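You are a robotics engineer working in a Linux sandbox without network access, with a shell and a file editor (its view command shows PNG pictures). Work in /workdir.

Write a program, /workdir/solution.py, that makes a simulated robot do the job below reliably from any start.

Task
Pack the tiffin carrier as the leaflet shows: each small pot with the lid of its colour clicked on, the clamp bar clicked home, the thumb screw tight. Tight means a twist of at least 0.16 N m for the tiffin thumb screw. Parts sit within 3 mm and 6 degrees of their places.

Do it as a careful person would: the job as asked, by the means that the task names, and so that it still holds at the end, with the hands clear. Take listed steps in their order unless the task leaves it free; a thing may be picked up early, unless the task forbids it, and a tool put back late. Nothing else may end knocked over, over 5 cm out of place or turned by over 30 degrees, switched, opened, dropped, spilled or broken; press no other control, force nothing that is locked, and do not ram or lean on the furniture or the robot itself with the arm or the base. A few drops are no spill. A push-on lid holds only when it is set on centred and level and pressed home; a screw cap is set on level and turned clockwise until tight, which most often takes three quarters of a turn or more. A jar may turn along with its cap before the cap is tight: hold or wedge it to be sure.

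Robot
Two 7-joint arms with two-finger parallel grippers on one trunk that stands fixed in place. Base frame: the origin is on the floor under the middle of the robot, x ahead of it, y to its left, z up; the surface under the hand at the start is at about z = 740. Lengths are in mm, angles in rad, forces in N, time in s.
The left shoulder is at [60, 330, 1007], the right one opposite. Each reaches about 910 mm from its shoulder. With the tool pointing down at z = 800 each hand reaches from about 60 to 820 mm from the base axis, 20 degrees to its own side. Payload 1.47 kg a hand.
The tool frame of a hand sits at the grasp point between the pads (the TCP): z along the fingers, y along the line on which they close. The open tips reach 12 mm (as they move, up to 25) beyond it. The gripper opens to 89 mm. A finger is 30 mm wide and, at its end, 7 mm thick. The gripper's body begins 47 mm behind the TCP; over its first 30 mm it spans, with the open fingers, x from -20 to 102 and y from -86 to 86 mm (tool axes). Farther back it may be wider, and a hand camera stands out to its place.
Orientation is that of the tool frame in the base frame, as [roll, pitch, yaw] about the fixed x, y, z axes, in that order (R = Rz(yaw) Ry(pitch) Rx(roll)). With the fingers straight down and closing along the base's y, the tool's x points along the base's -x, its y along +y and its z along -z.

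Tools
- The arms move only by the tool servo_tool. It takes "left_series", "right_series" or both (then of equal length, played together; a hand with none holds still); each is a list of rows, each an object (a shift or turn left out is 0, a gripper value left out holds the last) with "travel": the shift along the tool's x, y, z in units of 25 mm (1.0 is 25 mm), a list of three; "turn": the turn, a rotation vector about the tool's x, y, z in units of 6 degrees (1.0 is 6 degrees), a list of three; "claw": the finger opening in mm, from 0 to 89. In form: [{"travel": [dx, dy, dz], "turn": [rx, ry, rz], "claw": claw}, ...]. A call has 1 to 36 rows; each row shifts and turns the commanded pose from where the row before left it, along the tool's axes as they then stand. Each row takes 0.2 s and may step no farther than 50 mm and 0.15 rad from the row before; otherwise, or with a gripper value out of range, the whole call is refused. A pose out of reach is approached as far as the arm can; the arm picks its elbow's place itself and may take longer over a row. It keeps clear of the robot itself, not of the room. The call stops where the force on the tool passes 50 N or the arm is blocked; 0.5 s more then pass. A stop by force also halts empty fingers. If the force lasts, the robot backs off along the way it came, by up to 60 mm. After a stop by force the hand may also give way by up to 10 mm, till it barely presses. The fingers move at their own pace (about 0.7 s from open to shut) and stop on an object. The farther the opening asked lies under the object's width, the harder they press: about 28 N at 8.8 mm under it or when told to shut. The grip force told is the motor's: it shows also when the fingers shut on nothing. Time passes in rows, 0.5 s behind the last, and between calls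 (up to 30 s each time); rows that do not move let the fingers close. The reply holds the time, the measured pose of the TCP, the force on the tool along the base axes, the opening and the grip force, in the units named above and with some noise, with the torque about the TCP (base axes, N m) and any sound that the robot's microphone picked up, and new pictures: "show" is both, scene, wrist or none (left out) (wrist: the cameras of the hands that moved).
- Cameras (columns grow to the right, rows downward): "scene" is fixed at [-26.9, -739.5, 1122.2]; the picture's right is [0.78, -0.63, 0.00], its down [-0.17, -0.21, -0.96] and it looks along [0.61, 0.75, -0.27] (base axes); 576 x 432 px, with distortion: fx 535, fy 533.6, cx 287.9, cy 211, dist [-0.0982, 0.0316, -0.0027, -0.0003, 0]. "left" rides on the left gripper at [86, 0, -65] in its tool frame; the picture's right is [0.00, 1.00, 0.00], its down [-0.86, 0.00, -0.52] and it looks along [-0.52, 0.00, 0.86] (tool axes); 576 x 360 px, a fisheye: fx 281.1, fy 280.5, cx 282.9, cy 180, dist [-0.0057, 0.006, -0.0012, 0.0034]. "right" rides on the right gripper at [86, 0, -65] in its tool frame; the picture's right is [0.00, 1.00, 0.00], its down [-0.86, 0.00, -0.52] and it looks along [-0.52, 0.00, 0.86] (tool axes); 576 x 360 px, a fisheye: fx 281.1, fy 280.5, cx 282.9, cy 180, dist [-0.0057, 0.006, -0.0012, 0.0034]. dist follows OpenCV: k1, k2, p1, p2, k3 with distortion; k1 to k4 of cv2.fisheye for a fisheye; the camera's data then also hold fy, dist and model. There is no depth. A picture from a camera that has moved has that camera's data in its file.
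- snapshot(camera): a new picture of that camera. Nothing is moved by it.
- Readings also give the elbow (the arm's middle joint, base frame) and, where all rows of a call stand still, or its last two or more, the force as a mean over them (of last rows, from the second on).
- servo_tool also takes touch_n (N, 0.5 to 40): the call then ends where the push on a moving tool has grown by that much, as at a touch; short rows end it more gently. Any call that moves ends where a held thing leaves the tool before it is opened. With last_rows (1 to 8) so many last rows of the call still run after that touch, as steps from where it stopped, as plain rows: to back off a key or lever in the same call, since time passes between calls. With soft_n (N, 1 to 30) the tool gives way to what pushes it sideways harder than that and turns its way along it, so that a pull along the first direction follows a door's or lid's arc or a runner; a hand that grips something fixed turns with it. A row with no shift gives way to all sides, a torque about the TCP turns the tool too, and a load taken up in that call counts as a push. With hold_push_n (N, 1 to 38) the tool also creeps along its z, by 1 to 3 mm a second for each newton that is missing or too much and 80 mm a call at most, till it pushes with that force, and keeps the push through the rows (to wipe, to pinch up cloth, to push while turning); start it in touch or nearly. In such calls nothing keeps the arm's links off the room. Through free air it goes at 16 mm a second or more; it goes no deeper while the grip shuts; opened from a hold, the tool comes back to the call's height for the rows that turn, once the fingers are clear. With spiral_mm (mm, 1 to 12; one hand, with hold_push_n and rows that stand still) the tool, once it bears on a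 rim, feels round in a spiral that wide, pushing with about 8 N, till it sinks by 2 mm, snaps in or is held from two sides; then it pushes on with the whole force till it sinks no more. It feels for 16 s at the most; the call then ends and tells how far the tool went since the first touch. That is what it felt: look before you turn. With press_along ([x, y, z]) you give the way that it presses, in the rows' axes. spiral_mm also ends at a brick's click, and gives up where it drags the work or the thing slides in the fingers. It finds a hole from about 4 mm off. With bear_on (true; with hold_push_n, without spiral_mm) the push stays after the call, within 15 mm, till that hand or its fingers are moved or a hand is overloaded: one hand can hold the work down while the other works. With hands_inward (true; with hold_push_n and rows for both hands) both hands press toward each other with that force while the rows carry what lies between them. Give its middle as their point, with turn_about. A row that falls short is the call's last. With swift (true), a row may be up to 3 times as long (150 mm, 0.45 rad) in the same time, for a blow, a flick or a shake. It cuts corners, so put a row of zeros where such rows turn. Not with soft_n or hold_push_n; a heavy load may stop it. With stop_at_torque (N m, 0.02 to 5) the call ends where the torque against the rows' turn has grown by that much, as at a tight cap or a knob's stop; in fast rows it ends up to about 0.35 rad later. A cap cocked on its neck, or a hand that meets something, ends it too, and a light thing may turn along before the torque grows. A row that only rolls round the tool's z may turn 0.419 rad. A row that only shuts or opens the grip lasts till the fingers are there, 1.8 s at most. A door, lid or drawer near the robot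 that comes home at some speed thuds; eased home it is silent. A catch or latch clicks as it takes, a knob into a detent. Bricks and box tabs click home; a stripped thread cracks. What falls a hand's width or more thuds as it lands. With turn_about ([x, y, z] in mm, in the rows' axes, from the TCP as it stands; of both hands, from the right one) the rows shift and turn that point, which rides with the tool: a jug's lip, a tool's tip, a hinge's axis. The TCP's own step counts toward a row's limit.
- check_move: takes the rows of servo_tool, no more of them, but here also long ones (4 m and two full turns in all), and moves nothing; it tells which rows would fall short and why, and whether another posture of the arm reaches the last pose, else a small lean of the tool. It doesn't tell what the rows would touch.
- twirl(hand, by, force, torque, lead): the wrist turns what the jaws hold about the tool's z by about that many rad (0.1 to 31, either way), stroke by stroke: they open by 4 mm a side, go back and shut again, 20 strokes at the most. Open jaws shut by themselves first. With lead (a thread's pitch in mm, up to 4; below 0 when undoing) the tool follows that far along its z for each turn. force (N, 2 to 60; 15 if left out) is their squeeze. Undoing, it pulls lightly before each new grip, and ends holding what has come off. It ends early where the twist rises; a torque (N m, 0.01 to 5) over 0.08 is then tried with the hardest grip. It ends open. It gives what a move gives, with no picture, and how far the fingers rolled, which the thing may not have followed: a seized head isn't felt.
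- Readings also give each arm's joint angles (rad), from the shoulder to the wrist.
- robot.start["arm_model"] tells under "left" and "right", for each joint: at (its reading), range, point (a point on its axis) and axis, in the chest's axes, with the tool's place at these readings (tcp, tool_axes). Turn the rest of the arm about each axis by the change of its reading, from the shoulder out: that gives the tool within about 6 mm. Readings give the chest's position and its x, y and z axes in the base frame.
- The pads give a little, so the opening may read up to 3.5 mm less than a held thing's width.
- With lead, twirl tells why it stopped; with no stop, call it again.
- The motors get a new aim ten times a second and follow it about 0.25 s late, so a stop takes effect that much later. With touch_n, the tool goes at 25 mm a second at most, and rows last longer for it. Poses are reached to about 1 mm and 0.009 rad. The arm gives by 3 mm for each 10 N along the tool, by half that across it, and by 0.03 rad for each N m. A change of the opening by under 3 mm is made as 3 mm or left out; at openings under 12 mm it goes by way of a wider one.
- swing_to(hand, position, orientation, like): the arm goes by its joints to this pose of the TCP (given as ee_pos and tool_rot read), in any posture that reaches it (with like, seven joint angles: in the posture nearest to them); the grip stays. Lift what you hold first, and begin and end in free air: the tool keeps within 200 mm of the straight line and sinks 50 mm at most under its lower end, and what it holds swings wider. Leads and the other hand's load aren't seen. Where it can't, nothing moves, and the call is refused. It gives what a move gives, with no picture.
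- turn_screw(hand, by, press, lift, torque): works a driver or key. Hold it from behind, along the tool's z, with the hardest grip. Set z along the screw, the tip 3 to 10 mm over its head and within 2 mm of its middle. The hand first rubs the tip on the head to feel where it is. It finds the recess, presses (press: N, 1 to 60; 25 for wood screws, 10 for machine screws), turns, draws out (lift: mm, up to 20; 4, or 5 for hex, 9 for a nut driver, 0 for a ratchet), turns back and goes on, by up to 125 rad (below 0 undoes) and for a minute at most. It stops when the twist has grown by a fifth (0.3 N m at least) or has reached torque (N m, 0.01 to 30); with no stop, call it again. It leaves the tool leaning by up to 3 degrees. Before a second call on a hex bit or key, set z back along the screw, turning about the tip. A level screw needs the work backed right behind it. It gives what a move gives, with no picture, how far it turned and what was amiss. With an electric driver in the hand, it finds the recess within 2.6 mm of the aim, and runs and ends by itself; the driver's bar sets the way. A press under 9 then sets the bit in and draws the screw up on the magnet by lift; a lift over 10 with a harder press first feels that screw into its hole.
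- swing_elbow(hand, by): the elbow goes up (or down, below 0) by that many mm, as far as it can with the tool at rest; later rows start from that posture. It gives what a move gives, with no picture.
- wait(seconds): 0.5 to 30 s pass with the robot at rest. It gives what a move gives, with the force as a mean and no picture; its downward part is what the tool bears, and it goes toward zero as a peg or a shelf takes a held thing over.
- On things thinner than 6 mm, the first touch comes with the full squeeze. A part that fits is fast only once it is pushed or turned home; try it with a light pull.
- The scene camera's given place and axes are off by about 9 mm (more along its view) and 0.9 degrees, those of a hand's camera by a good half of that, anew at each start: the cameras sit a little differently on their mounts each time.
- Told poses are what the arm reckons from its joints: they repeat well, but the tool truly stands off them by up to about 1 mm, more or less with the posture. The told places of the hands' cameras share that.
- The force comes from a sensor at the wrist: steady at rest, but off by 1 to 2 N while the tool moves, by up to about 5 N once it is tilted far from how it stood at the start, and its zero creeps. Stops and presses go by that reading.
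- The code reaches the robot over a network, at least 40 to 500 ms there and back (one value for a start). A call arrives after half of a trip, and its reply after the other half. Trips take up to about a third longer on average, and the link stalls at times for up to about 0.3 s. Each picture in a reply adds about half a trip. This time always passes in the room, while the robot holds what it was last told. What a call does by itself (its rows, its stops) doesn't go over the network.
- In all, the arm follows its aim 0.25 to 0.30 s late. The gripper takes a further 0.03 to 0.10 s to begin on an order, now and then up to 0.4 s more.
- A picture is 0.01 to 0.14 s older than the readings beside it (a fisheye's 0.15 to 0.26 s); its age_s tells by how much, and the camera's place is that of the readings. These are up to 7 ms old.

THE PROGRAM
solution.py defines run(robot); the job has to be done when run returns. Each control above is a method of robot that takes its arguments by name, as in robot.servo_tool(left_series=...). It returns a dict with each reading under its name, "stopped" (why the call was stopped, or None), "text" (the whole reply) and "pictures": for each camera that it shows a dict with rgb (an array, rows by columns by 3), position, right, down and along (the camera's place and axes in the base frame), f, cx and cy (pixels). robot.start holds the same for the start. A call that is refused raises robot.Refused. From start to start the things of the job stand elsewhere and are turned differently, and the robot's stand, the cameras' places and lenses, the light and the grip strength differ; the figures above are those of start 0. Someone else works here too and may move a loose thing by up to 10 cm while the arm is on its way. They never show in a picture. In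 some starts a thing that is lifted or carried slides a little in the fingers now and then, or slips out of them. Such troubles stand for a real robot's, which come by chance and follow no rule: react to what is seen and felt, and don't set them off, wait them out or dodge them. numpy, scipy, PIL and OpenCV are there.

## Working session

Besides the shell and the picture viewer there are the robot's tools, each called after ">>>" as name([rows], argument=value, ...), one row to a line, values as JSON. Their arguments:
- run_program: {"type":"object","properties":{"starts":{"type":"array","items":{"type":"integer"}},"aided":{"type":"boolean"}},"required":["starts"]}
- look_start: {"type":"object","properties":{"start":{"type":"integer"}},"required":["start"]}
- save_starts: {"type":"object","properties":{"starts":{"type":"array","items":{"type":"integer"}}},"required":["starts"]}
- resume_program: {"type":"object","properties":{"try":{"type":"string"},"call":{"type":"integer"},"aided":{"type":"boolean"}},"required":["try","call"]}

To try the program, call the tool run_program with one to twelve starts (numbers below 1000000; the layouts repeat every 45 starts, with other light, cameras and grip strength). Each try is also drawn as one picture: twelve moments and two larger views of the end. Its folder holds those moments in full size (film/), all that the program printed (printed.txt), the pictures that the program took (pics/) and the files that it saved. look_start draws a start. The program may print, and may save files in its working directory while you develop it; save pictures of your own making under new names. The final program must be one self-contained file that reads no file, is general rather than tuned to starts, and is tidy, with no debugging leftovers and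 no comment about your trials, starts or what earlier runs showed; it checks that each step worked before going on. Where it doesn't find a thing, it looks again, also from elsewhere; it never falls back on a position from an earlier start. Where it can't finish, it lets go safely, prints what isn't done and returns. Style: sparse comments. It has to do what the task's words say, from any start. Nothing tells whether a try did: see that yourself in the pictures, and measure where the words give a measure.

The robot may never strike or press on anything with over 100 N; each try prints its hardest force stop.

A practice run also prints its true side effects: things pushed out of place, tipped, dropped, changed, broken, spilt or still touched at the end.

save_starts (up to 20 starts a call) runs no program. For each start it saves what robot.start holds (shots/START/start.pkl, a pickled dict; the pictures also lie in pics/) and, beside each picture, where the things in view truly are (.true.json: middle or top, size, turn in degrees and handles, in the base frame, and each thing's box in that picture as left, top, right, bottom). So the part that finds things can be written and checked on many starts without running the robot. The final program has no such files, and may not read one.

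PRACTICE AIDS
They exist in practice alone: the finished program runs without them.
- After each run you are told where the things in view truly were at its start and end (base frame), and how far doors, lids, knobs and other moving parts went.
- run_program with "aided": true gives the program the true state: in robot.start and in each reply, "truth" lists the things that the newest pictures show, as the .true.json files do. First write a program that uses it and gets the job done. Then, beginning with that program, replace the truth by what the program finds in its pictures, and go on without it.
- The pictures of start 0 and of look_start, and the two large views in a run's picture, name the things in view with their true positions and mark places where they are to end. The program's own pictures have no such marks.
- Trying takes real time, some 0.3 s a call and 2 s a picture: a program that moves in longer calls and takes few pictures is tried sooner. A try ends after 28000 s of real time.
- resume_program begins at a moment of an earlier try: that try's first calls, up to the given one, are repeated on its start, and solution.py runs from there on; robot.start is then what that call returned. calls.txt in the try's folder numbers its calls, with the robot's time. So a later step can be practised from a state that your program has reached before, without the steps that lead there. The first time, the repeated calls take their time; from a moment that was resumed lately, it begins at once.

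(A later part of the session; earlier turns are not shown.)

```bash
cd /workdir && sed -n 840,1060p runs/069_start83/log.txt | cut -c1-200
```

```text
  c418 r servo n1 {'show': 'wrist'} p [ 605.1 -104.7  827.2] yaw -130 lean 0 F [-0.5 -0.6  0.1] T0.01 w 35.9 0.1 q7 -0.3 E267,-311,1220  
  shot 96
    take lid [ 605.2 -104.9  752. ] err [0.2 0.1 0. ] dyaw 0.0 tilt 0/0 sc 0.94 n 681
     grasp lid [ 605.2 -104.9  789.5] yaw -130 lean 0 True 24.0 room 20.1
  c419 r servo n3 {'touch_n': 8} p [ 605.3 -105.   813.1] yaw -130 lean 0 F [-0.7 -0.7  0.5] T0.00 w 35.9 0.0 q7 -0.3 E272,-310,1215  
  c420 r servo n8 {'touch_n': 5} p [ 605.6 -105.1  788.9] yaw -130 lean 0 F [-0.6 -0.6  0.5] T0.00 w 35.9 0.0 q7 -0.2 E280,-307,1205  
  c421 r servo n1  p [ 605.8 -105.2  789.1] yaw -130 lean 0 F [-0.8 -0.5  0.3] T0.02 w 24.1 27.8 q7 -0.2 E280,-307,1205  
  c422 r servo n4  p [ 605.4 -105.3  814.1] yaw -130 lean 0 F [-0.9 -0.4 -0.4] T0.00 w 24.1 28.1 q7 -0.3 E272,-308,1215  
    lifted lid by [ 0.  -0.4 25. ] inward [-89.1  -0. ]
  c423 r servo n8  p [ 605.3 -105.5 1025.6] yaw -130 lean 0 F [-0.7 -0.3 -0.6] T-0.01 w 24.1 27.7 q7 -0.3 E229,-304,1251  
  c424 r servo n8  p [ 499.5   89.9 1025.9] yaw 180 lean 0 F [-0.6 -1.1 -0.4] T0.01 w 24.1 28.2 q7 0.9 E217,-227,1237  
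  c425 r servo n1 {'show': 'wrist'} p [ 498.8   90.8 1025.9] yaw -180 lean 0 F [-1.1 -0.5 -0.1] T0.01 w 24.1 28.5 q7 0.9 E218,-227,1237  
  shot 97
      fit xzb 8 sc 0.73 n 161 dp [-0.3  0.  -0.1] dr [ 0. -0. -0.]
      fit xzb 22 sc 0.73 n 161 dp [-0.3 -0.  -0.1] dr [ 0. -0. -0.]
      fit xy 5 sc 0.81 n 162 dp [-0.4  0.2 -0. ] dr [0. 0. 0.]
    hold lid [-0.4  0.1 37.1] ax [-0.2  0.2] [498.2  90.6 988.8] err [ 0.2 -0.4 -0.2] dyaw 0.0 tilt 0/0
    carrier True divided tin [497.5  90.6 878.3] err [-0.5 -0.4  0.8] dyaw -0.2 tilt 0/0
  c426 r servo n9 {'touch_n': 3.5} p [ 498.3   90.9 1002. ] yaw -180 lean 0 F [-0.9 -0.3 -0.4] T0.00 w 24.1 27.7 q7 0.9 E220,-232,1237  
  c427 r servo n14 {'touch_n': 2.5} p [497.6  91.4 989.6] yaw -180 lean 0 F [-0.9 -0.7 -0.4] T0.00 w 24.1 28.2 q7 0.9 E222,-232,1237  
  c428 r servo n9 {'touch_n': 3.5} p [498.6  89.9 964. ] yaw -180 lean 0 F [-0.9 -0.6 -0.1] T0.00 w 24.1 27.4 q7 0.9 E223,-234,1235  
  c429 r servo n23 {'touch_n': 2} p [498.4  90.5 954.9] yaw -180 lean 0 F [-0.8 -0.1  0.1] T-0.01 w 24.1 27.6 q7 0.9 E224,-234,1236 stopped in row 16 (right hand): the force on the tool changed by as 
    lower True want [497.7  90.2 918.3] got [497.9  90.3 917.8]
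  c430 r servo n2  p [498.2  90.1 954.9] yaw -180 lean 0 F [-0.4  0.9  2.1] T0.00 w 24.1 27.6 q7 0.9 E224,-234,1236  
  c431 r servo n2  p [498.1  90.  954.9] yaw -180 lean 0 F [-0.5  1.4  5.2] T0.01 w 24.1 27.2 q7 0.9 E224,-234,1236  
  c432 r servo n3  p [498.5  90.7 955.1] yaw -180 lean 1 F [-1.1 -1.2 -1.4] T-0.01 w 24.1 28.1 q7 0.9 E225,-233,1235  
  c433 r servo n1  p [498.9  89.5 954.9] yaw -180 lean 0 F [-1.1 -0.5  0.4] T0.00 w 34.8 0.1 q7 0.9 E224,-234,1236  
  c434 r servo n5  p [ 498.1   89.  1010.5] yaw 180 lean 1 F [-1.1 -1.   0.3] T0.01 w 34.8 0.0 q7 0.9 E216,-232,1239  
  c435 r servo n8  p [ 477.7   54.1 1010.8] yaw -120 lean 0 F [-0.9 -0.3  0. ] T0.00 w 69.9 0.0 q7 -0.2 E195,-268,1265  
  c436 r servo n1 {'show': 'wrist'} p [ 477.9   54.2 1010.7] yaw -120 lean 0 F [-1.  -0.3  0.6] T0.01 w 69.9 0.1 q7 -0.2 E195,-267,1265  
  shot 98
  c437 r servo n8  p [ 457.6   89.1 1009.9] yaw 180 lean 0 F [-0.9 -0.5  0.1] T0.01 w 69.9 0.0 q7 0.9 E190,-245,1261  
  c438 r servo n1 {'show': 'wrist'} p [ 457.6   88.9 1010. ] yaw -180 lean 0 F [-0.8 -0.5  0.3] T0.01 w 69.9 0.1 q7 0.9 E190,-245,1261  
  shot 99
    take frame [498.4  89.9 752. ] err [ 0.4 -0.1  0. ] dyaw 0.6 tilt 0/0 sc 0.93 n 149
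    take lid [498.2  90.3 918.3] err [0.2 0.3 0.3] dyaw 0.0 tilt 0/0 sc 0.81 n 470
    nested True (array([498. ,  90.3, 917.9]), array([-0.3,  0.2]), np.float64(0.82)) [498.2  90.3 918.3] err [0.2 0.3 0.3] dyaw 0.0 tilt 0/0
DONE 13 call 438 57s [498.2  90.3 918.3] err [0.2 0.3 0.3] dyaw 0.0 tilt 0/0
STEP 14 the clamp bar clicked home
     grasp clamp bar [ 535.2 -254.8  790. ] yaw -90 lean 0 True 21.9 room 7.9
  c439 r servo n12  p [ 535.1 -255.2 1010.8] yaw -89 lean 0 F [-1.   0.   0.1] T0.00 w 34.0 0.0 q7 -1.4 E114,-321,1299  
  c440 r servo n1 {'show': 'wrist'} p [ 535.  -254.8 1010.6] yaw -89 lean 0 F [-1.2 -0.3  0.1] T0.00 w 34.0 0.0 q7 -1.4 E114,-321,1299  
  shot 100
    take clamp bar [ 535.4 -254.8  762. ] err [0.4 0.2 0. ] dyaw 0.3 tilt 0/0 sc 0.93 n 324
     grasp clamp bar [ 535.4 -254.8  790. ] yaw -90 lean 0 True 21.9 room 7.8
  c441 r servo n3  p [ 535.7 -254.6  885.7] yaw -90 lean 0 F [-0.8 -0.5  0.4] T-0.01 w 34.0 0.1 q7 -1.4 E152,-326,1290  
  c442 r servo n1 {'show': 'wrist'} p [ 535.5 -254.8  885.9] yaw -90 lean 0 F [-0.9 -0.5  0.6] T-0.01 w 34.0 0.0 q7 -1.4 E152,-326,1290  
  shot 101
    take clamp bar [ 535.4 -255.2  762. ] err [ 0.4 -0.2  0. ] dyaw 0.3 tilt 0/0 sc 0.84 n 648
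     grasp clamp bar [ 535.4 -255.2  790. ] yaw -90 lean 0 True 21.9 room 7.5
  c443 r servo n2  p [ 535.6 -255.8  828.6] yaw -89 lean 0 F [-0.8 -0.2  0.5] T0.00 w 34.0 0.1 q7 -1.3 E182,-335,1278  
  c444 r servo n1 {'show': 'wrist'} p [ 535.5 -255.7  828.4] yaw -90 lean 0 F [-0.9 -0.4  0.4] T0.00 w 34.0 0.0 q7 -1.3 E181,-334,1279  
  shot 102
    take clamp bar [ 535.7 -255.2  762. ] err [ 0.7 -0.2  0. ] dyaw -0.1 tilt 0/0 sc 0.72 n 648
     grasp clamp bar [ 535.7 -255.2  790. ] yaw -90 lean 0 True 21.9 room 7.4
  c445 r servo n3 {'touch_n': 8} p [ 536.2 -255.5  814.5] yaw -90 lean 0 F [-0.8 -0.5  0.4] T0.00 w 34.0 0.0 q7 -1.3 E190,-336,1275  
  c446 r servo n9 {'touch_n': 5} p [ 536.1 -255.8  789.7] yaw -90 lean 0 F [-0.9 -0.5  0.4] T0.00 w 33.7 0.1 q7 -1.3 E204,-337,1267  
  c447 r servo n1  p [ 536.2 -255.8  790.1] yaw -90 lean 0 F [-0.9 -0.5  0.5] T0.01 w 33.7 0.1 q7 -1.3 E204,-337,1267  
  c448 r servo n1  p [ 535.7 -254.3  790. ] yaw -90 lean 0 F [-0.8 -0.4  0.5] T0.00 w 34.0 0.1 q7 -1.3 E204,-337,1267  
  c449 r servo n1  p [ 535.7 -254.5  790. ] yaw -90 lean 0 F [-0.8 -0.5  0.6] T0.01 w 34.0 0.0 q7 -1.3 E204,-337,1267  
  c450 r servo n1  p [ 535.2 -255.8  789.8] yaw -90 lean 0 F [-1.  -0.7  0.3] T0.00 w 21.8 27.8 q7 -1.3 E203,-337,1268  
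  c451 r servo n4  p [ 534.9 -256.2  815.4] yaw -90 lean 0 F [-0.6 -0.7 -0.8] T0.00 w 21.8 28.1 q7 -1.3 E188,-335,1274  
    lifted clamp bar by [-0.8 -0.3 25.6] inward [-29.5  24.6]
  c452 r servo n7  p [ 534.9 -256.5 1015.5] yaw -90 lean 0 F [-0.7 -0.5 -0.7] T0.00 w 21.8 27.6 q7 -1.4 E113,-322,1300  
  c453 r servo n12  p [ 499.2   89.7 1014.7] yaw -91 lean 0 F [-0.4  0.  -0.7] T0.00 w 21.8 28.3 q7 -0.6 E223,-235,1236  
  c454 r servo n1 {'show': 'wrist'} p [ 499.3   89.8 1015.2] yaw -91 lean 0 F [-0.8 -0.4 -0.8] T0.00 w 21.8 27.3 q7 -0.6 E223,-235,1236  
  shot 103
      fit xyzbc 8 sc 0.77 n 302 dp [-0.1  0.3 -0.1] dr [-0.  -0.1  0.1]
      fit xyzbc 22 sc 0.77 n 302 dp [-0.1  0.3 -0.1] dr [ 0.  -0.1  0.1]
      fit xyc 5 sc 0.72 n 302 dp [-0.2  0.3 -0. ] dr [ 0.  -0.   0.1]
    hold clamp bar [ 0.4  0.3 27.8] ax [-0.   0.1] [499.6  90.2 987.4] err [0.6 0.2 0.4] dyaw -0.5 tilt 0/0
    carrier True lid [498.4  90.3 918.3] err [0.4 0.3 0.3] dyaw 0.0 tilt 0/0
  c455 r servo n8 {'touch_n': 4.5} p [498.5  90.3 991.6] yaw -91 lean 0 F [-0.5 -0.2 -0.7] T0.00 w 21.8 28.0 q7 -0.6 E223,-237,1238  
  c456 r servo n9 {'touch_n': 3.5} p [498.3  90.4 989. ] yaw -91 lean 0 F [-1.  -0.9  0.8] T0.02 w 21.8 27.8 q7 -0.6 E223,-237,1237 stopped in row 6 (right hand): the force on the tool changed by as m
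    lower False want [498.4  89.9 950. ] got [498.6  90.8 961.2]
  c457 r servo n1  p [ 496.9   90.1 1014.8] yaw -91 lean 0 F [-0.4 -0.7 -1.1] T0.00 w 21.8 27.9 q7 -0.6 E222,-234,1238  
  c458 r servo n1  p [ 499.9   89.3 1016.2] yaw -91 lean 0 F [-0.6 -0.5 -0.8] T-0.01 w 21.8 27.9 q7 -0.6 E223,-234,1237  
  c459 r servo n1 {'show': 'wrist'} p [ 499.8   89.4 1016.4] yaw -91 lean 0 F [-0.9 -0.1 -0.8] T-0.01 w 21.8 27.9 q7 -0.6 E223,-234,1237  
  shot 104
      fit xyzbc 8 sc 0.72 n 302 dp [ 0.2 -0.1 -0.2] dr [ 0.  -0.  -0.1]
      fit xyzbc 22 sc 0.72 n 302 dp [ 0.1 -0.1 -0.2] dr [ 0.  -0.1 -0.1]
      fit xyc 5 sc 0.69 n 302 dp [-0.  -0.1  0. ] dr [ 0.  -0.  -0.1]
    hold clamp bar [ 0.4  0.2 27.8] ax [-0.   0.1] [500.   89.8 988.6] err [ 0.  -0.2  0.6] dyaw -0.5 tilt 0/0
    carrier True lid [498.4  90.1 918.3] err [0.4 0.1 0.3] dyaw 0.0 tilt 0/0
  c460 r servo n9 {'touch_n': 4.5} p [498.2  89.3 991. ] yaw -91 lean 0 F [-0.7 -0.4 -1. ] T0.00 w 21.8 28.0 q7 -0.6 E222,-236,1237  
  c461 r servo n9 {'touch_n': 3.5} p [498.5  89.3 983.1] yaw -91 lean 0 F [-0.4 -0.3 -0.7] T0.01 w 21.8 27.7 q7 -0.6 E223,-237,1238  
  c462 r servo n18 {'touch_n': 3} p [498.2  89.7 978.3] yaw -91 lean 0 F [-0.7 -0.3  0.5] T0.00 w 21.8 28.0 q7 -0.6 E224,-238,1238 stopped in row 11 (right hand): the force on the tool changed by as m
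    lower True want [498.4  89.9 950. ] got [498.4  90.1 950.5]
  c463 r servo n1  p [498.2  89.6 978.2] yaw -91 lean 0 F [-0.5 -0.6  0. ] T0.01 w 34.4 0.1 q7 -0.6 E224,-238,1238  
  c464 r servo n5  p [ 497.7   89.2 1034. ] yaw -91 lean 0 F [-0.6  0.1  0. ] T-0.01 w 34.4 0.1 q7 -0.7 E221,-233,1238  
  c465 r servo n12  p [ 458.6   89.9 1033.9] yaw 180 lean 0 F [-0.7 -0.1  0.1] T0.00 w 70.3 0.2 q7 0.9 E181,-234,1260  
  c466 r servo n1 {'show': 'wrist'} p [ 458.4   90.2 1034.2] yaw -180 lean 0 F [-0.7 -0.3  0. ] T0.00 w 70.3 0.1 q7 0.9 E181,-234,1260  
  shot 105
    carrier True lid [497.9  90.2 918.3] err [-0.1  0.2  0.3] dyaw 0.0 tilt 0/0
    take clamp bar [497.5  90.1 949. ] err [-0.5  0.1 -1. ] dyaw -0.2 tilt 0/0 sc 0.74 n 324
  c467 r servo n1  p [ 458.4   90.2 1034.2] yaw -180 lean 0 F [-0.6 -0.2  0.1] T0.01 w 0.0 22.0 q7 0.9 E181,-234,1260  
  c468 r servo n12  p [497.1  90.1 998.8] yaw -90 lean 0 F [-0.9 -0.2  0.2] T0.00 w 0.0 22.4 q7 -0.7 E219,-235,1238  
  c469 r servo n16 {'touch_n': 2} p [497.1  90.  990.7] yaw -90 lean 0 F [-0.8 -0.9  0.4] T0.00 w 0.0 22.1 q7 -0.7 E221,-236,1238 stopped in row 11 (right hand): the force on the tool changed by as mu
    touch [497.5  90.1 965. ] met 966.3
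  c470 r servo n2  p [497.1  90.1 990.6] yaw -90 lean 0 F [-1.2 -1.   2.9] T0.00 w 0.0 22.3 q7 -0.7 E220,-236,1239  
  c471 r servo n2  p [497.1  90.  990.6] yaw -90 lean 0 F [-0.8  0.   5.1] T0.00 w 0.0 23.4 q7 -0.7 E219,-236,1240  
  c472 r servo n2  p [496.9  89.6 990.5] yaw -90 lean 1 F [-0.3  0.6  7.8] T0.00 w 0.0 23.2 q7 -0.7 E218,-237,1241  
  c473 r servo n2  p [496.5  89.4 990.6] yaw -90 lean 1 F [ 0.3  0.3 10. ] T0.00 w 0.0 22.7 q7 -0.7 E218,-238,1241  
  c474 r servo n2  p [496.5  89.4 990.5] yaw -90 lean 1 F [-0.3 -0.3 12.7] T0.01 w 0.0 22.2 q7 -0.7 E218,-238,1241  
  c475 r servo n2  p [496.3  89.2 990.1] yaw -90 lean 1 F [ 0.3  0.4 14.5] T0.01 w 0.0 22.3 q7 -0.7 E217,-238,1242  
  c476 r servo n2  p [496.6  89.5 989.5] yaw -90 lean 1 F [ 1.3  1.1 15.3] T0.02 w 0.0 22.7 q7 -0.7 E217,-238,1242  ['heard: snap']
  c477 r servo n8  p [496.9  89.7 990.2] yaw -90 lean 0 F [-0.7 -0.3  0.2] T0.01 w 0.0 22.9 q7 -0.7 E220,-236,1239  
  c478 r servo n3  p [ 497.5   90.3 1005.1] yaw -90 lean 0 F [-0.5 -0.2 -0.3] T-0.01 w 0.0 22.6 q7 -0.7 E219,-234,1239  
DONE 14 call 478 100s [497.5  90.1 949. ] err [-0.5  0.1  0. ] dyaw 0.8 tilt 0/0
  c479 r servo n1  p [ 497.7   91.2 1010.1] yaw -90 lean 0 F [-0.8 -0.5 -0.4] T0.00 w 0.0 22.8 q7 -0.7 E220,-233,1238  
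STEP 15 the thumb screw in the bar
     grasp thumb screw [ 390.  -247.8  786.5] yaw -151 lean 0 False 8 room 10.2
  c480 r servo n8  p [ 389.6 -247.6 1010.3] yaw -152 lean 0 F [-0.5  0.3 -0.1] T-0.01 w 20.0 0.1 q7 -0.4 E-30,-317,1290  
  c481 r servo n1 {'show': 'wrist'} p [ 390.  -247.5 1010.2] yaw -151 lean 0 F [-0.8 -0.4 -0.2] T-0.01 w 20.0 0.1 q7 -0.4 E-30,-317,1290  
  shot 106
    take thumb screw [ 364.  -262.8  759. ] err [-10.   -6.8   4. ] dyaw 0.0 tilt 180/90 sc 0.72 n 205
     grasp thumb screw [ 368.6 -250.2  798.8] yaw -110 lean -35 False 8 room 11.5
     grasp thumb screw [ 368.6 -250.2  798.8] yaw -110 lean -35 False 8 room 11.5
  c482 r servo n6  p [ 368.6 -250.5 1010. ] yaw -110 lean 0 F [-0.2 -0.2 -0.1] T0.00 w 20.0 0.1 q7 -1.0 E-48,-340,1284  
  c483 r servo n1 {'show': 'wrist'} p [ 368.7 -250.5 1010. ] yaw -110 lean 0 F [-0.2 -0.3 -0.1] T0.00 w 20.0 0.1 q7 -1.0 E-48,-340,1284  
  shot 107
    NOT THERE thumb screw [ 364.  -262.8  759. ] err [-10.   -6.8   4. ] dyaw 0.0 tilt 180/90
    take thumb screw [ 362.7 -262.6  766.8] err [-0.7 -1.  -0.2] dyaw 0.0 tilt 90/90 sc 0.59 n 205
    search ['thumb screw'] missing []
     grasp thumb screw [ 390.  -248.1  786.5] yaw -152 lean 0 False 8 room 10.1
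  c484 r servo n6  p [ 390.6 -248.4 1010.5] yaw -152 lean 0 F [-0.6 -0.2  0. ] T0.00 w 20.0 0.1 q7 -0.3 E-28,-319,1290  
  c485 r servo n1 {'show': 'wrist'} p [ 390.5 -248.4 1010.3] yaw -152 lean 0 F [-0.7 -0.5  0.2] T-0.01 w 20.0 0.0 q7 -0.3 E-28,-319,1290  
  shot 108
    take thumb screw [ 363.  -262.5  766.8] err [-0.5 -0.5 -0.2] dyaw 0.0 tilt 90/90 sc 0.74 n 205
     grasp thumb screw [ 390.  -247.2  786.5] yaw -150 lean 0 False 8 room 10.7
  c486 r servo n3  p [ 390.  -247.5  881.3] yaw -150 lean 0 F [-0.4 -0.5  0.1] T0.00 w 20.0 0.1 q7 -0.4 E15,-318,1301  
  c487 r servo n1 {'show': 'wrist'} p [ 390.  -247.4  881.5] yaw -150 lean 0 F [-0.6 -0.4 -0.2] T0.00 w 20.0 0.2 q7 -0.4 E15,-318,1301  
  shot 109
    take thumb screw [ 362.7 -262.9  766.8] err [-0.8 -1.1 -0.2] dyaw 0.0 tilt 90/90 sc 0.74 n 410
     grasp thumb screw [ 389.8 -247.8  786.5] yaw -151 lean 0 False 8 room 10.2
  c488 r servo n2  p [ 389.8 -247.4  824.5] yaw -151 lean 0 F [-1.  -0.1 -0.1] T0.01 w 20.0 0.0 q7 -0.3 E58,-317,1304  
  c489 r servo n1 {'show': 'wrist'} p [ 389.5 -247.5  824.7] yaw -151 lean 0 F [-0.5 -0.1  0.1] T0.00 w 20.0 0.0 q7 -0.3 E58,-317,1304  
  shot 110
    take thumb screw [ 362.6 -263.   766.8] err [-0.9 -1.2 -0.2] dyaw 0.0 tilt 90/90 sc 0.81 n 368
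     grasp thumb screw [ 389.7 -247.9  786.5] yaw -151 lean 0 False 8 room 10.1
  c490 r servo n3 {'touch_n': 8} p [ 389.6 -248.4  810.1] yaw -151 lean 0 F [-0.7  0.1 -0.4] T0.01 w 20.0 0.2 q7 -0.3 E72,-316,1304  
  c491 r servo n8 {'touch_n': 5} p [ 389.9 -248.2  786.4] yaw -151 lean 0 F [-0.5 -0.1 -0.3] T0.00 w 20.0 0.2 q7 -0.3 E95,-317,1301  
  c492 r servo n1  p [ 389.9 -248.3  786.4] yaw -151 lean 0 F [-0.7 -0.1 -0.2] T0.00 w 7.0 27.8 q7 -0.3 E95,-317,1301  
  c493 r servo n4  p [ 390.4 -248.5  811.3] yaw -151 lean 0 F [-0.7  0.  -1.2] T-0.01 w 7.0 27.9 q7 -0.3 E70,-317,1303  
    lifted thumb screw by [ 0.8 -0.7 24.9] inward [0. 0.]
  !! set_aside
  c494 r servo n8  p [ 390.6 -248.8 1025.2] yaw -151 lean 0 F [-0.5  0.1 -1.3] T0.01 w 7.0 27.7 q7 -0.4 E-31,-316,1290  
  c495 r servo n12  p [ 314.4 -218.1 1024.8] yaw -60 lean 0 F [-0.7 -0.2 -1.1] T-0.01 w 7.0 27.6 q7 -1.7 E-76,-389,1265  
  c496 r servo n4  p [ 315.1 -218.2  856.1] yaw -60 lean 0 F [-0.8 -0.3 -1. ] T0.00 w 7.0 28.0 q7 -1.7 E-27,-365,1288  
  c497 r servo n20 {'touch_n': 4.5} p [ 315.2 -218.3  796.5] yaw -60 lean 0 F [-0.6  0.  -1. ] T0.00 w 7.0 28.3 q7 -1.7 E29,-341,1303  
  c498 r servo n25 {'touch_n': 3} p [ 315.5 -218.1  786.4] yaw -60 lean 0 F [-0.7 -0.2 -0.1] T0.00 w 7.0 28.0 q7 -1.7 E40,-337,1304 stopped in row 17 (right hand): the force on the tool changed by as 
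    lower True want [ 330.2 -244.6  766.8] got [ 330.9 -245.   766.8]
  c499 r servo n1  p [ 315.5 -218.1  786.4] yaw -60 lean 0 F [-0.8 -0.1 -0.3] T0.01 w 19.2 0.2 q7 -1.7 E40,-337,1304  
  c500 r servo n5  p [ 314.7 -218.2  831.9] yaw -60 lean 0 F [-0.6  0.1 -0.5] T0.00 w 19.2 0.1 q7 -1.7 E-8,-358,1294  
     grasp thumb screw [ 334.4 -251.1  785.6] yaw 120 lean 0 True 29.7 room 16.7
  c501 r servo n6  p [ 313.4 -218.4 1009.7] yaw -60 lean 0 F [-1.3 -0.1 -0.2] T-0.01 w 19.2 0.0 q7 -1.7 E-78,-391,1264  
  c502 r servo n23  p [ 334.3 -251.2 1009.8] yaw 120 lean 0 F [-0.6  0.1 -0.4] T0.00 w 41.1 0.0 q7 0.9 E-91,-227,1240  
  c503 r servo n1 {'show': 'wrist'} p [ 334.1 -251.2 1009.7] yaw 120 lean 0 F [-1.  -0.2 -0.1] T0.00 w 41.1 0.1 q7 0.9 E-92,-228,1242  
  shot 111
    take thumb screw [ 329.9 -245.6  766.8] err [ 1.  -1.1 -0.2] dyaw 0.0 tilt 90/90 sc 0.80 n 205
     grasp thumb screw [ 333.4 -251.6  785.6] yaw 120 lean 0 True 29.7 room 16.7
  c504 r servo n3  p [ 333.2 -251.9  880.1] yaw 120 lean 0 F [-0.8 -0.4 -0.2] T0.00 w 41.1 0.1 q7 0.9 E-66,-237,1259  
  c505 r servo n1 {'show': 'wrist'} p [ 333.3 -251.6  880.4] yaw 120 lean 0 F [-1.1 -0.1  0.2] T0.00 w 41.1 0.1 q7 0.9 E-67,-237,1259  
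  shot 112
    take thumb screw [ 329.7 -244.8  766.8] err [ 0.7 -0.4 -0.2] dyaw 0.0 tilt 90/90 sc 0.80 n 389
     grasp thumb screw [ 333.2 -250.9  785.6] yaw 120 lean 0 True 29.7 room 16.7
  c506 r servo n2  p [ 333.1 -250.7  823.4] yaw 120 lean 0 F [-0.9 -0.2 -0.2] T0.00 w 41.1 0.1 q7 0.9 E-23,-244,1279  
  c507 r servo n1 {'show': 'wrist'} p [ 333.  -250.7  823.5] yaw 120 lean 0 F [-0.9 -0.1  0. ] T0.00 w 41.1 0.1 q7 0.9 E-23,-246,1280  
  shot 113
    take thumb screw [ 329.4 -244.4  766.8] err [ 0.4 -0.  -0.2] dyaw 0.0 tilt 90/90 sc 0.86 n 335
     grasp thumb screw [ 332.9 -250.5  785.6] yaw 120 lean 0 True 29.7 room 16.7
  c508 r servo n3 {'touch_n': 8} p [ 333.2 -250.3  809.6] yaw 120 lean 0 F [-1.1 -0.1 -0.2] T0.01 w 41.1 0.1 q7 0.9 E-8,-250,1286  
  c509 r servo n9 {'touch_n': 5} p [ 333.3 -250.4  785.4] yaw 120 lean 0 F [-1.   0.1 -0.1] T0.00 w 41.1 0.0 q7 1.0 E24,-260,1294  
  c510 r servo n1  p [ 333.3 -250.4  785.5] yaw 120 lean 0 F [-0.5 -0.2  0. ] T0.00 w 29.2 28.5 q7 1.0 E24,-260,1294  
  c511 r servo n4  p [ 333.1 -250.1  809.9] yaw 120 lean 0 F [-1.1 -0.3 -1.2] T-0.01 w 29.2 28.0 q7 0.9 E-8,-251,1286  
    lifted thumb screw by [ 0.1  0.5 24.4] inward [11.8  0. ]
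  c512 r servo n9  p [ 332.  -250.2 1059.2] yaw 120 lean 0 F [-0.9 -0.2 -1.2] T0.01 w 29.2 27.5 q7 0.9 E-89,-228,1244  
  c513 r servo n21  p [ 417.4 -103.2 1060. ] yaw -76 lean 0 F [-0.9 -0.1 -1. ] T-0.01 w 29.2 28.2 q7 -1.3 E43,-313,1304  
  c514 r servo n12  p [ 501.7   43.9 1060.7] yaw -76 lean 90 F [-0.1 -1.  -2.7] T0.02 w 29.2 27.9 q7 -2.3 E205,-307,1266  
  c515 r servo n1  p [ 501.7   43.6 1044.2] yaw -76 lean 90 F [ 0.4 -0.7 -2.4] T0.11 w 29.2 27.9 q7 -2.3 E213,-306,1262  
  c516 r servo n1 {'show': 'wrist'} p [ 501.8   43.5 1044.1] yaw -76 lean 90 F [ 0.5 -0.8 -2.3] T0.11 w 29.2 28.1 q7 -2.3 E212,-306,1261  
  shot 114
    hold thumb screw [-7.2  0.3 18.7] ax [57.3  0.1] [ 497.7   61.8 1037. ] err [ 0.7 -0.1  0. ] dyaw 0.0 tilt 0/0
    carrier True lid [497.9  90.2 918.3] err [-0.1  0.2  0.3] dyaw 0.0 tilt 0/0
  c517 r servo n2  p [ 500.6   47.8 1012.8] yaw -76 lean 92 F [ 0.4 -0.9 -2.5] T0.09 w 29.2 27.6 q7 -2.2 E229,-304,1250  
  c518 r servo n1  p [ 500.5   48.  1013. ] yaw -76 lean 92 F [ 0.2 -0.9 -1.5] T0.06 w 37.4 0.0 q7 -2.2 E229,-304,1250  
  c519 r servo n5  p [ 500.4   48.  1012.7] yaw -76 lean 92 F [ 0.4 -0.7 -1.6] T0.11 w 37.4 0.1 q7 -2.2 E229,-304,1250  ['heard: thud']
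  !! TROUBLE 519 staged drop thumb screw
  c520 r servo n17  p [ 497.7   90.  1010. ] yaw 180 lean 0 F [-1.1  0.  -0.3] T0.00 w 37.4 0.0 q7 0.8 E189,-204,1244  
  c521 r servo n8  p [ 478.5  124.5 1009.6] yaw 120 lean 0 F [-1.2 -0.3 -0.8] T0.00 w 69.9 0.1 q7 1.8 E182,-180,1233  
  c522 r servo n1 {'show': 'wrist'} p [ 478.4  124.6 1010.1] yaw 120 lean 0 F [-1.1 -0.1 -0.2] T0.00 w 69.9 0.0 q7 1.8 E182,-181,1234  
  shot 115
  c523 r servo n8  p [ 458.4   89.  1009.9] yaw -180 lean 0 F [-0.8 -0.3 -0.2] T0.00 w 69.9 0.0 q7 0.8 E164,-220,1264  
  c524 r servo n1 {'show': 'wrist'} p [ 458.5   89.3 1010.1] yaw -180 lean 0 F [-0.8 -0.2 -0.2] T0.00 w 69.9 0.1 q7 0.8 E163,-220,1263  
  shot 116
  c525 r servo n8  p [ 478.2   55.1 1010.2] yaw -120 lean 0 F [-1.2 -0.1 -0.4] T0.00 w 69.9 0.0 q7 -0.3 E168,-240,1269  
  c526 r servo n1 {'show': 'wrist'} p [ 478.5   54.9 1010.1] yaw -120 lean 0 F [-1.3 -0.2 -0.7] T0.00 w 69.9 0.0 q7 -0.3 E168,-240,1269  
  shot 117
    on top False thumb screw [494.7  66.2 752. ] err [-124.9 -157.   -15.7] dyaw 0.0 tilt 13/92
STEP 15 the thumb screw in the bar
  c527 r servo n3  p [ 498.    90.1 1050.2] yaw -136 lean 0 F [-1.1  0.  -0.2] T0.00 w 50.0 0.1 q7 0.0 E197,-207,1241  
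  c528 r servo n1 {'show': 'wrist'} p [ 497.5   89.8 1050.2] yaw -136 lean 0 F [-0.9 -0.3 -0.3] T-0.01 w 50.0 0.0 q7 0.0 E195,-206,1241  
  shot 118
    carrier True lid [498.3  90.3 918.3] err [0.3 0.3 0.3] dyaw 0.0 tilt 0/0
  c529 r servo n4  p [ 497.7   90.1 1050.5] yaw -166 lean 0 F [-1.2 -0.2  0.1] T0.00 w 50.0 0.0 q7 0.5 E193,-203,1241  
  c530 r servo n1 {'show': 'wrist'} p [ 497.6   90.1 1050.4] yaw -166 lean 0 F [-0.9 -0.4 -0.4] T0.00 w 50.0 0.1 q7 0.5 E193,-203,1241  
  shot 119
    carrier True lid [498.2  90.3 918.3] err [0.2 0.3 0.3] dyaw 0.0 tilt 0/0
  c531 r servo n8  p [ 497.9   90.  1050.2] yaw -106 lean 0 F [-0.6 -0.2 -0.3] T0.01 w 50.0 0.0 q7 -0.5 E201,-212,1240  
  c532 r servo n1 {'show': 'wrist'} p [ 497.9   90.  1050.2] yaw -106 lean 0 F [-1.  -0.1 -0.3] T0.00 w 50.0 0.0 q7 -0.5 E201,-212,1240  
  shot 120
    carrier True lid [498.3  90.4 918.3] err [0.3 0.4 0.3] dyaw 0.0 tilt 0/0
  !! TROUBLE 532 the thumb screw is not seen in the bar
STEP 15 the thumb screw in the bar
  !! hunt thumb screw
  c533 r servo n10  p [ 410.6 -328.4 1019.6] yaw 180 lean 0 F [-1.2 -0.2 -0.2] T0.00 w 88.8 0.1 q7 0.1 E-13,-357,1293  
  c534 r servo n1 {'show': 'wrist'} p [ 410.3 -329.4 1019.8] yaw 180 lean 0 F [-1.1 -0.1 -0.5] T0.00 w 88.8 0.0 q7 0.1 E-13,-357,1293  
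  shot 121
  c535 r servo n3  p [ 540.2 -329.4 1019.6] yaw 180 lean 0 F [-1.1 -0.2 -0.4] T0.00 w 88.8 0.0 q7 0.0 E114,-329,1300  
  c536 r servo n1 {'show': 'wrist'} p [ 540.2 -329.4 1019.6] yaw 180 lean 0 F [-1.1 -0.3 -0.1] T0.00 w 88.8 0.1 q7 0.0 E114,-329,1300  
  shot 122
```

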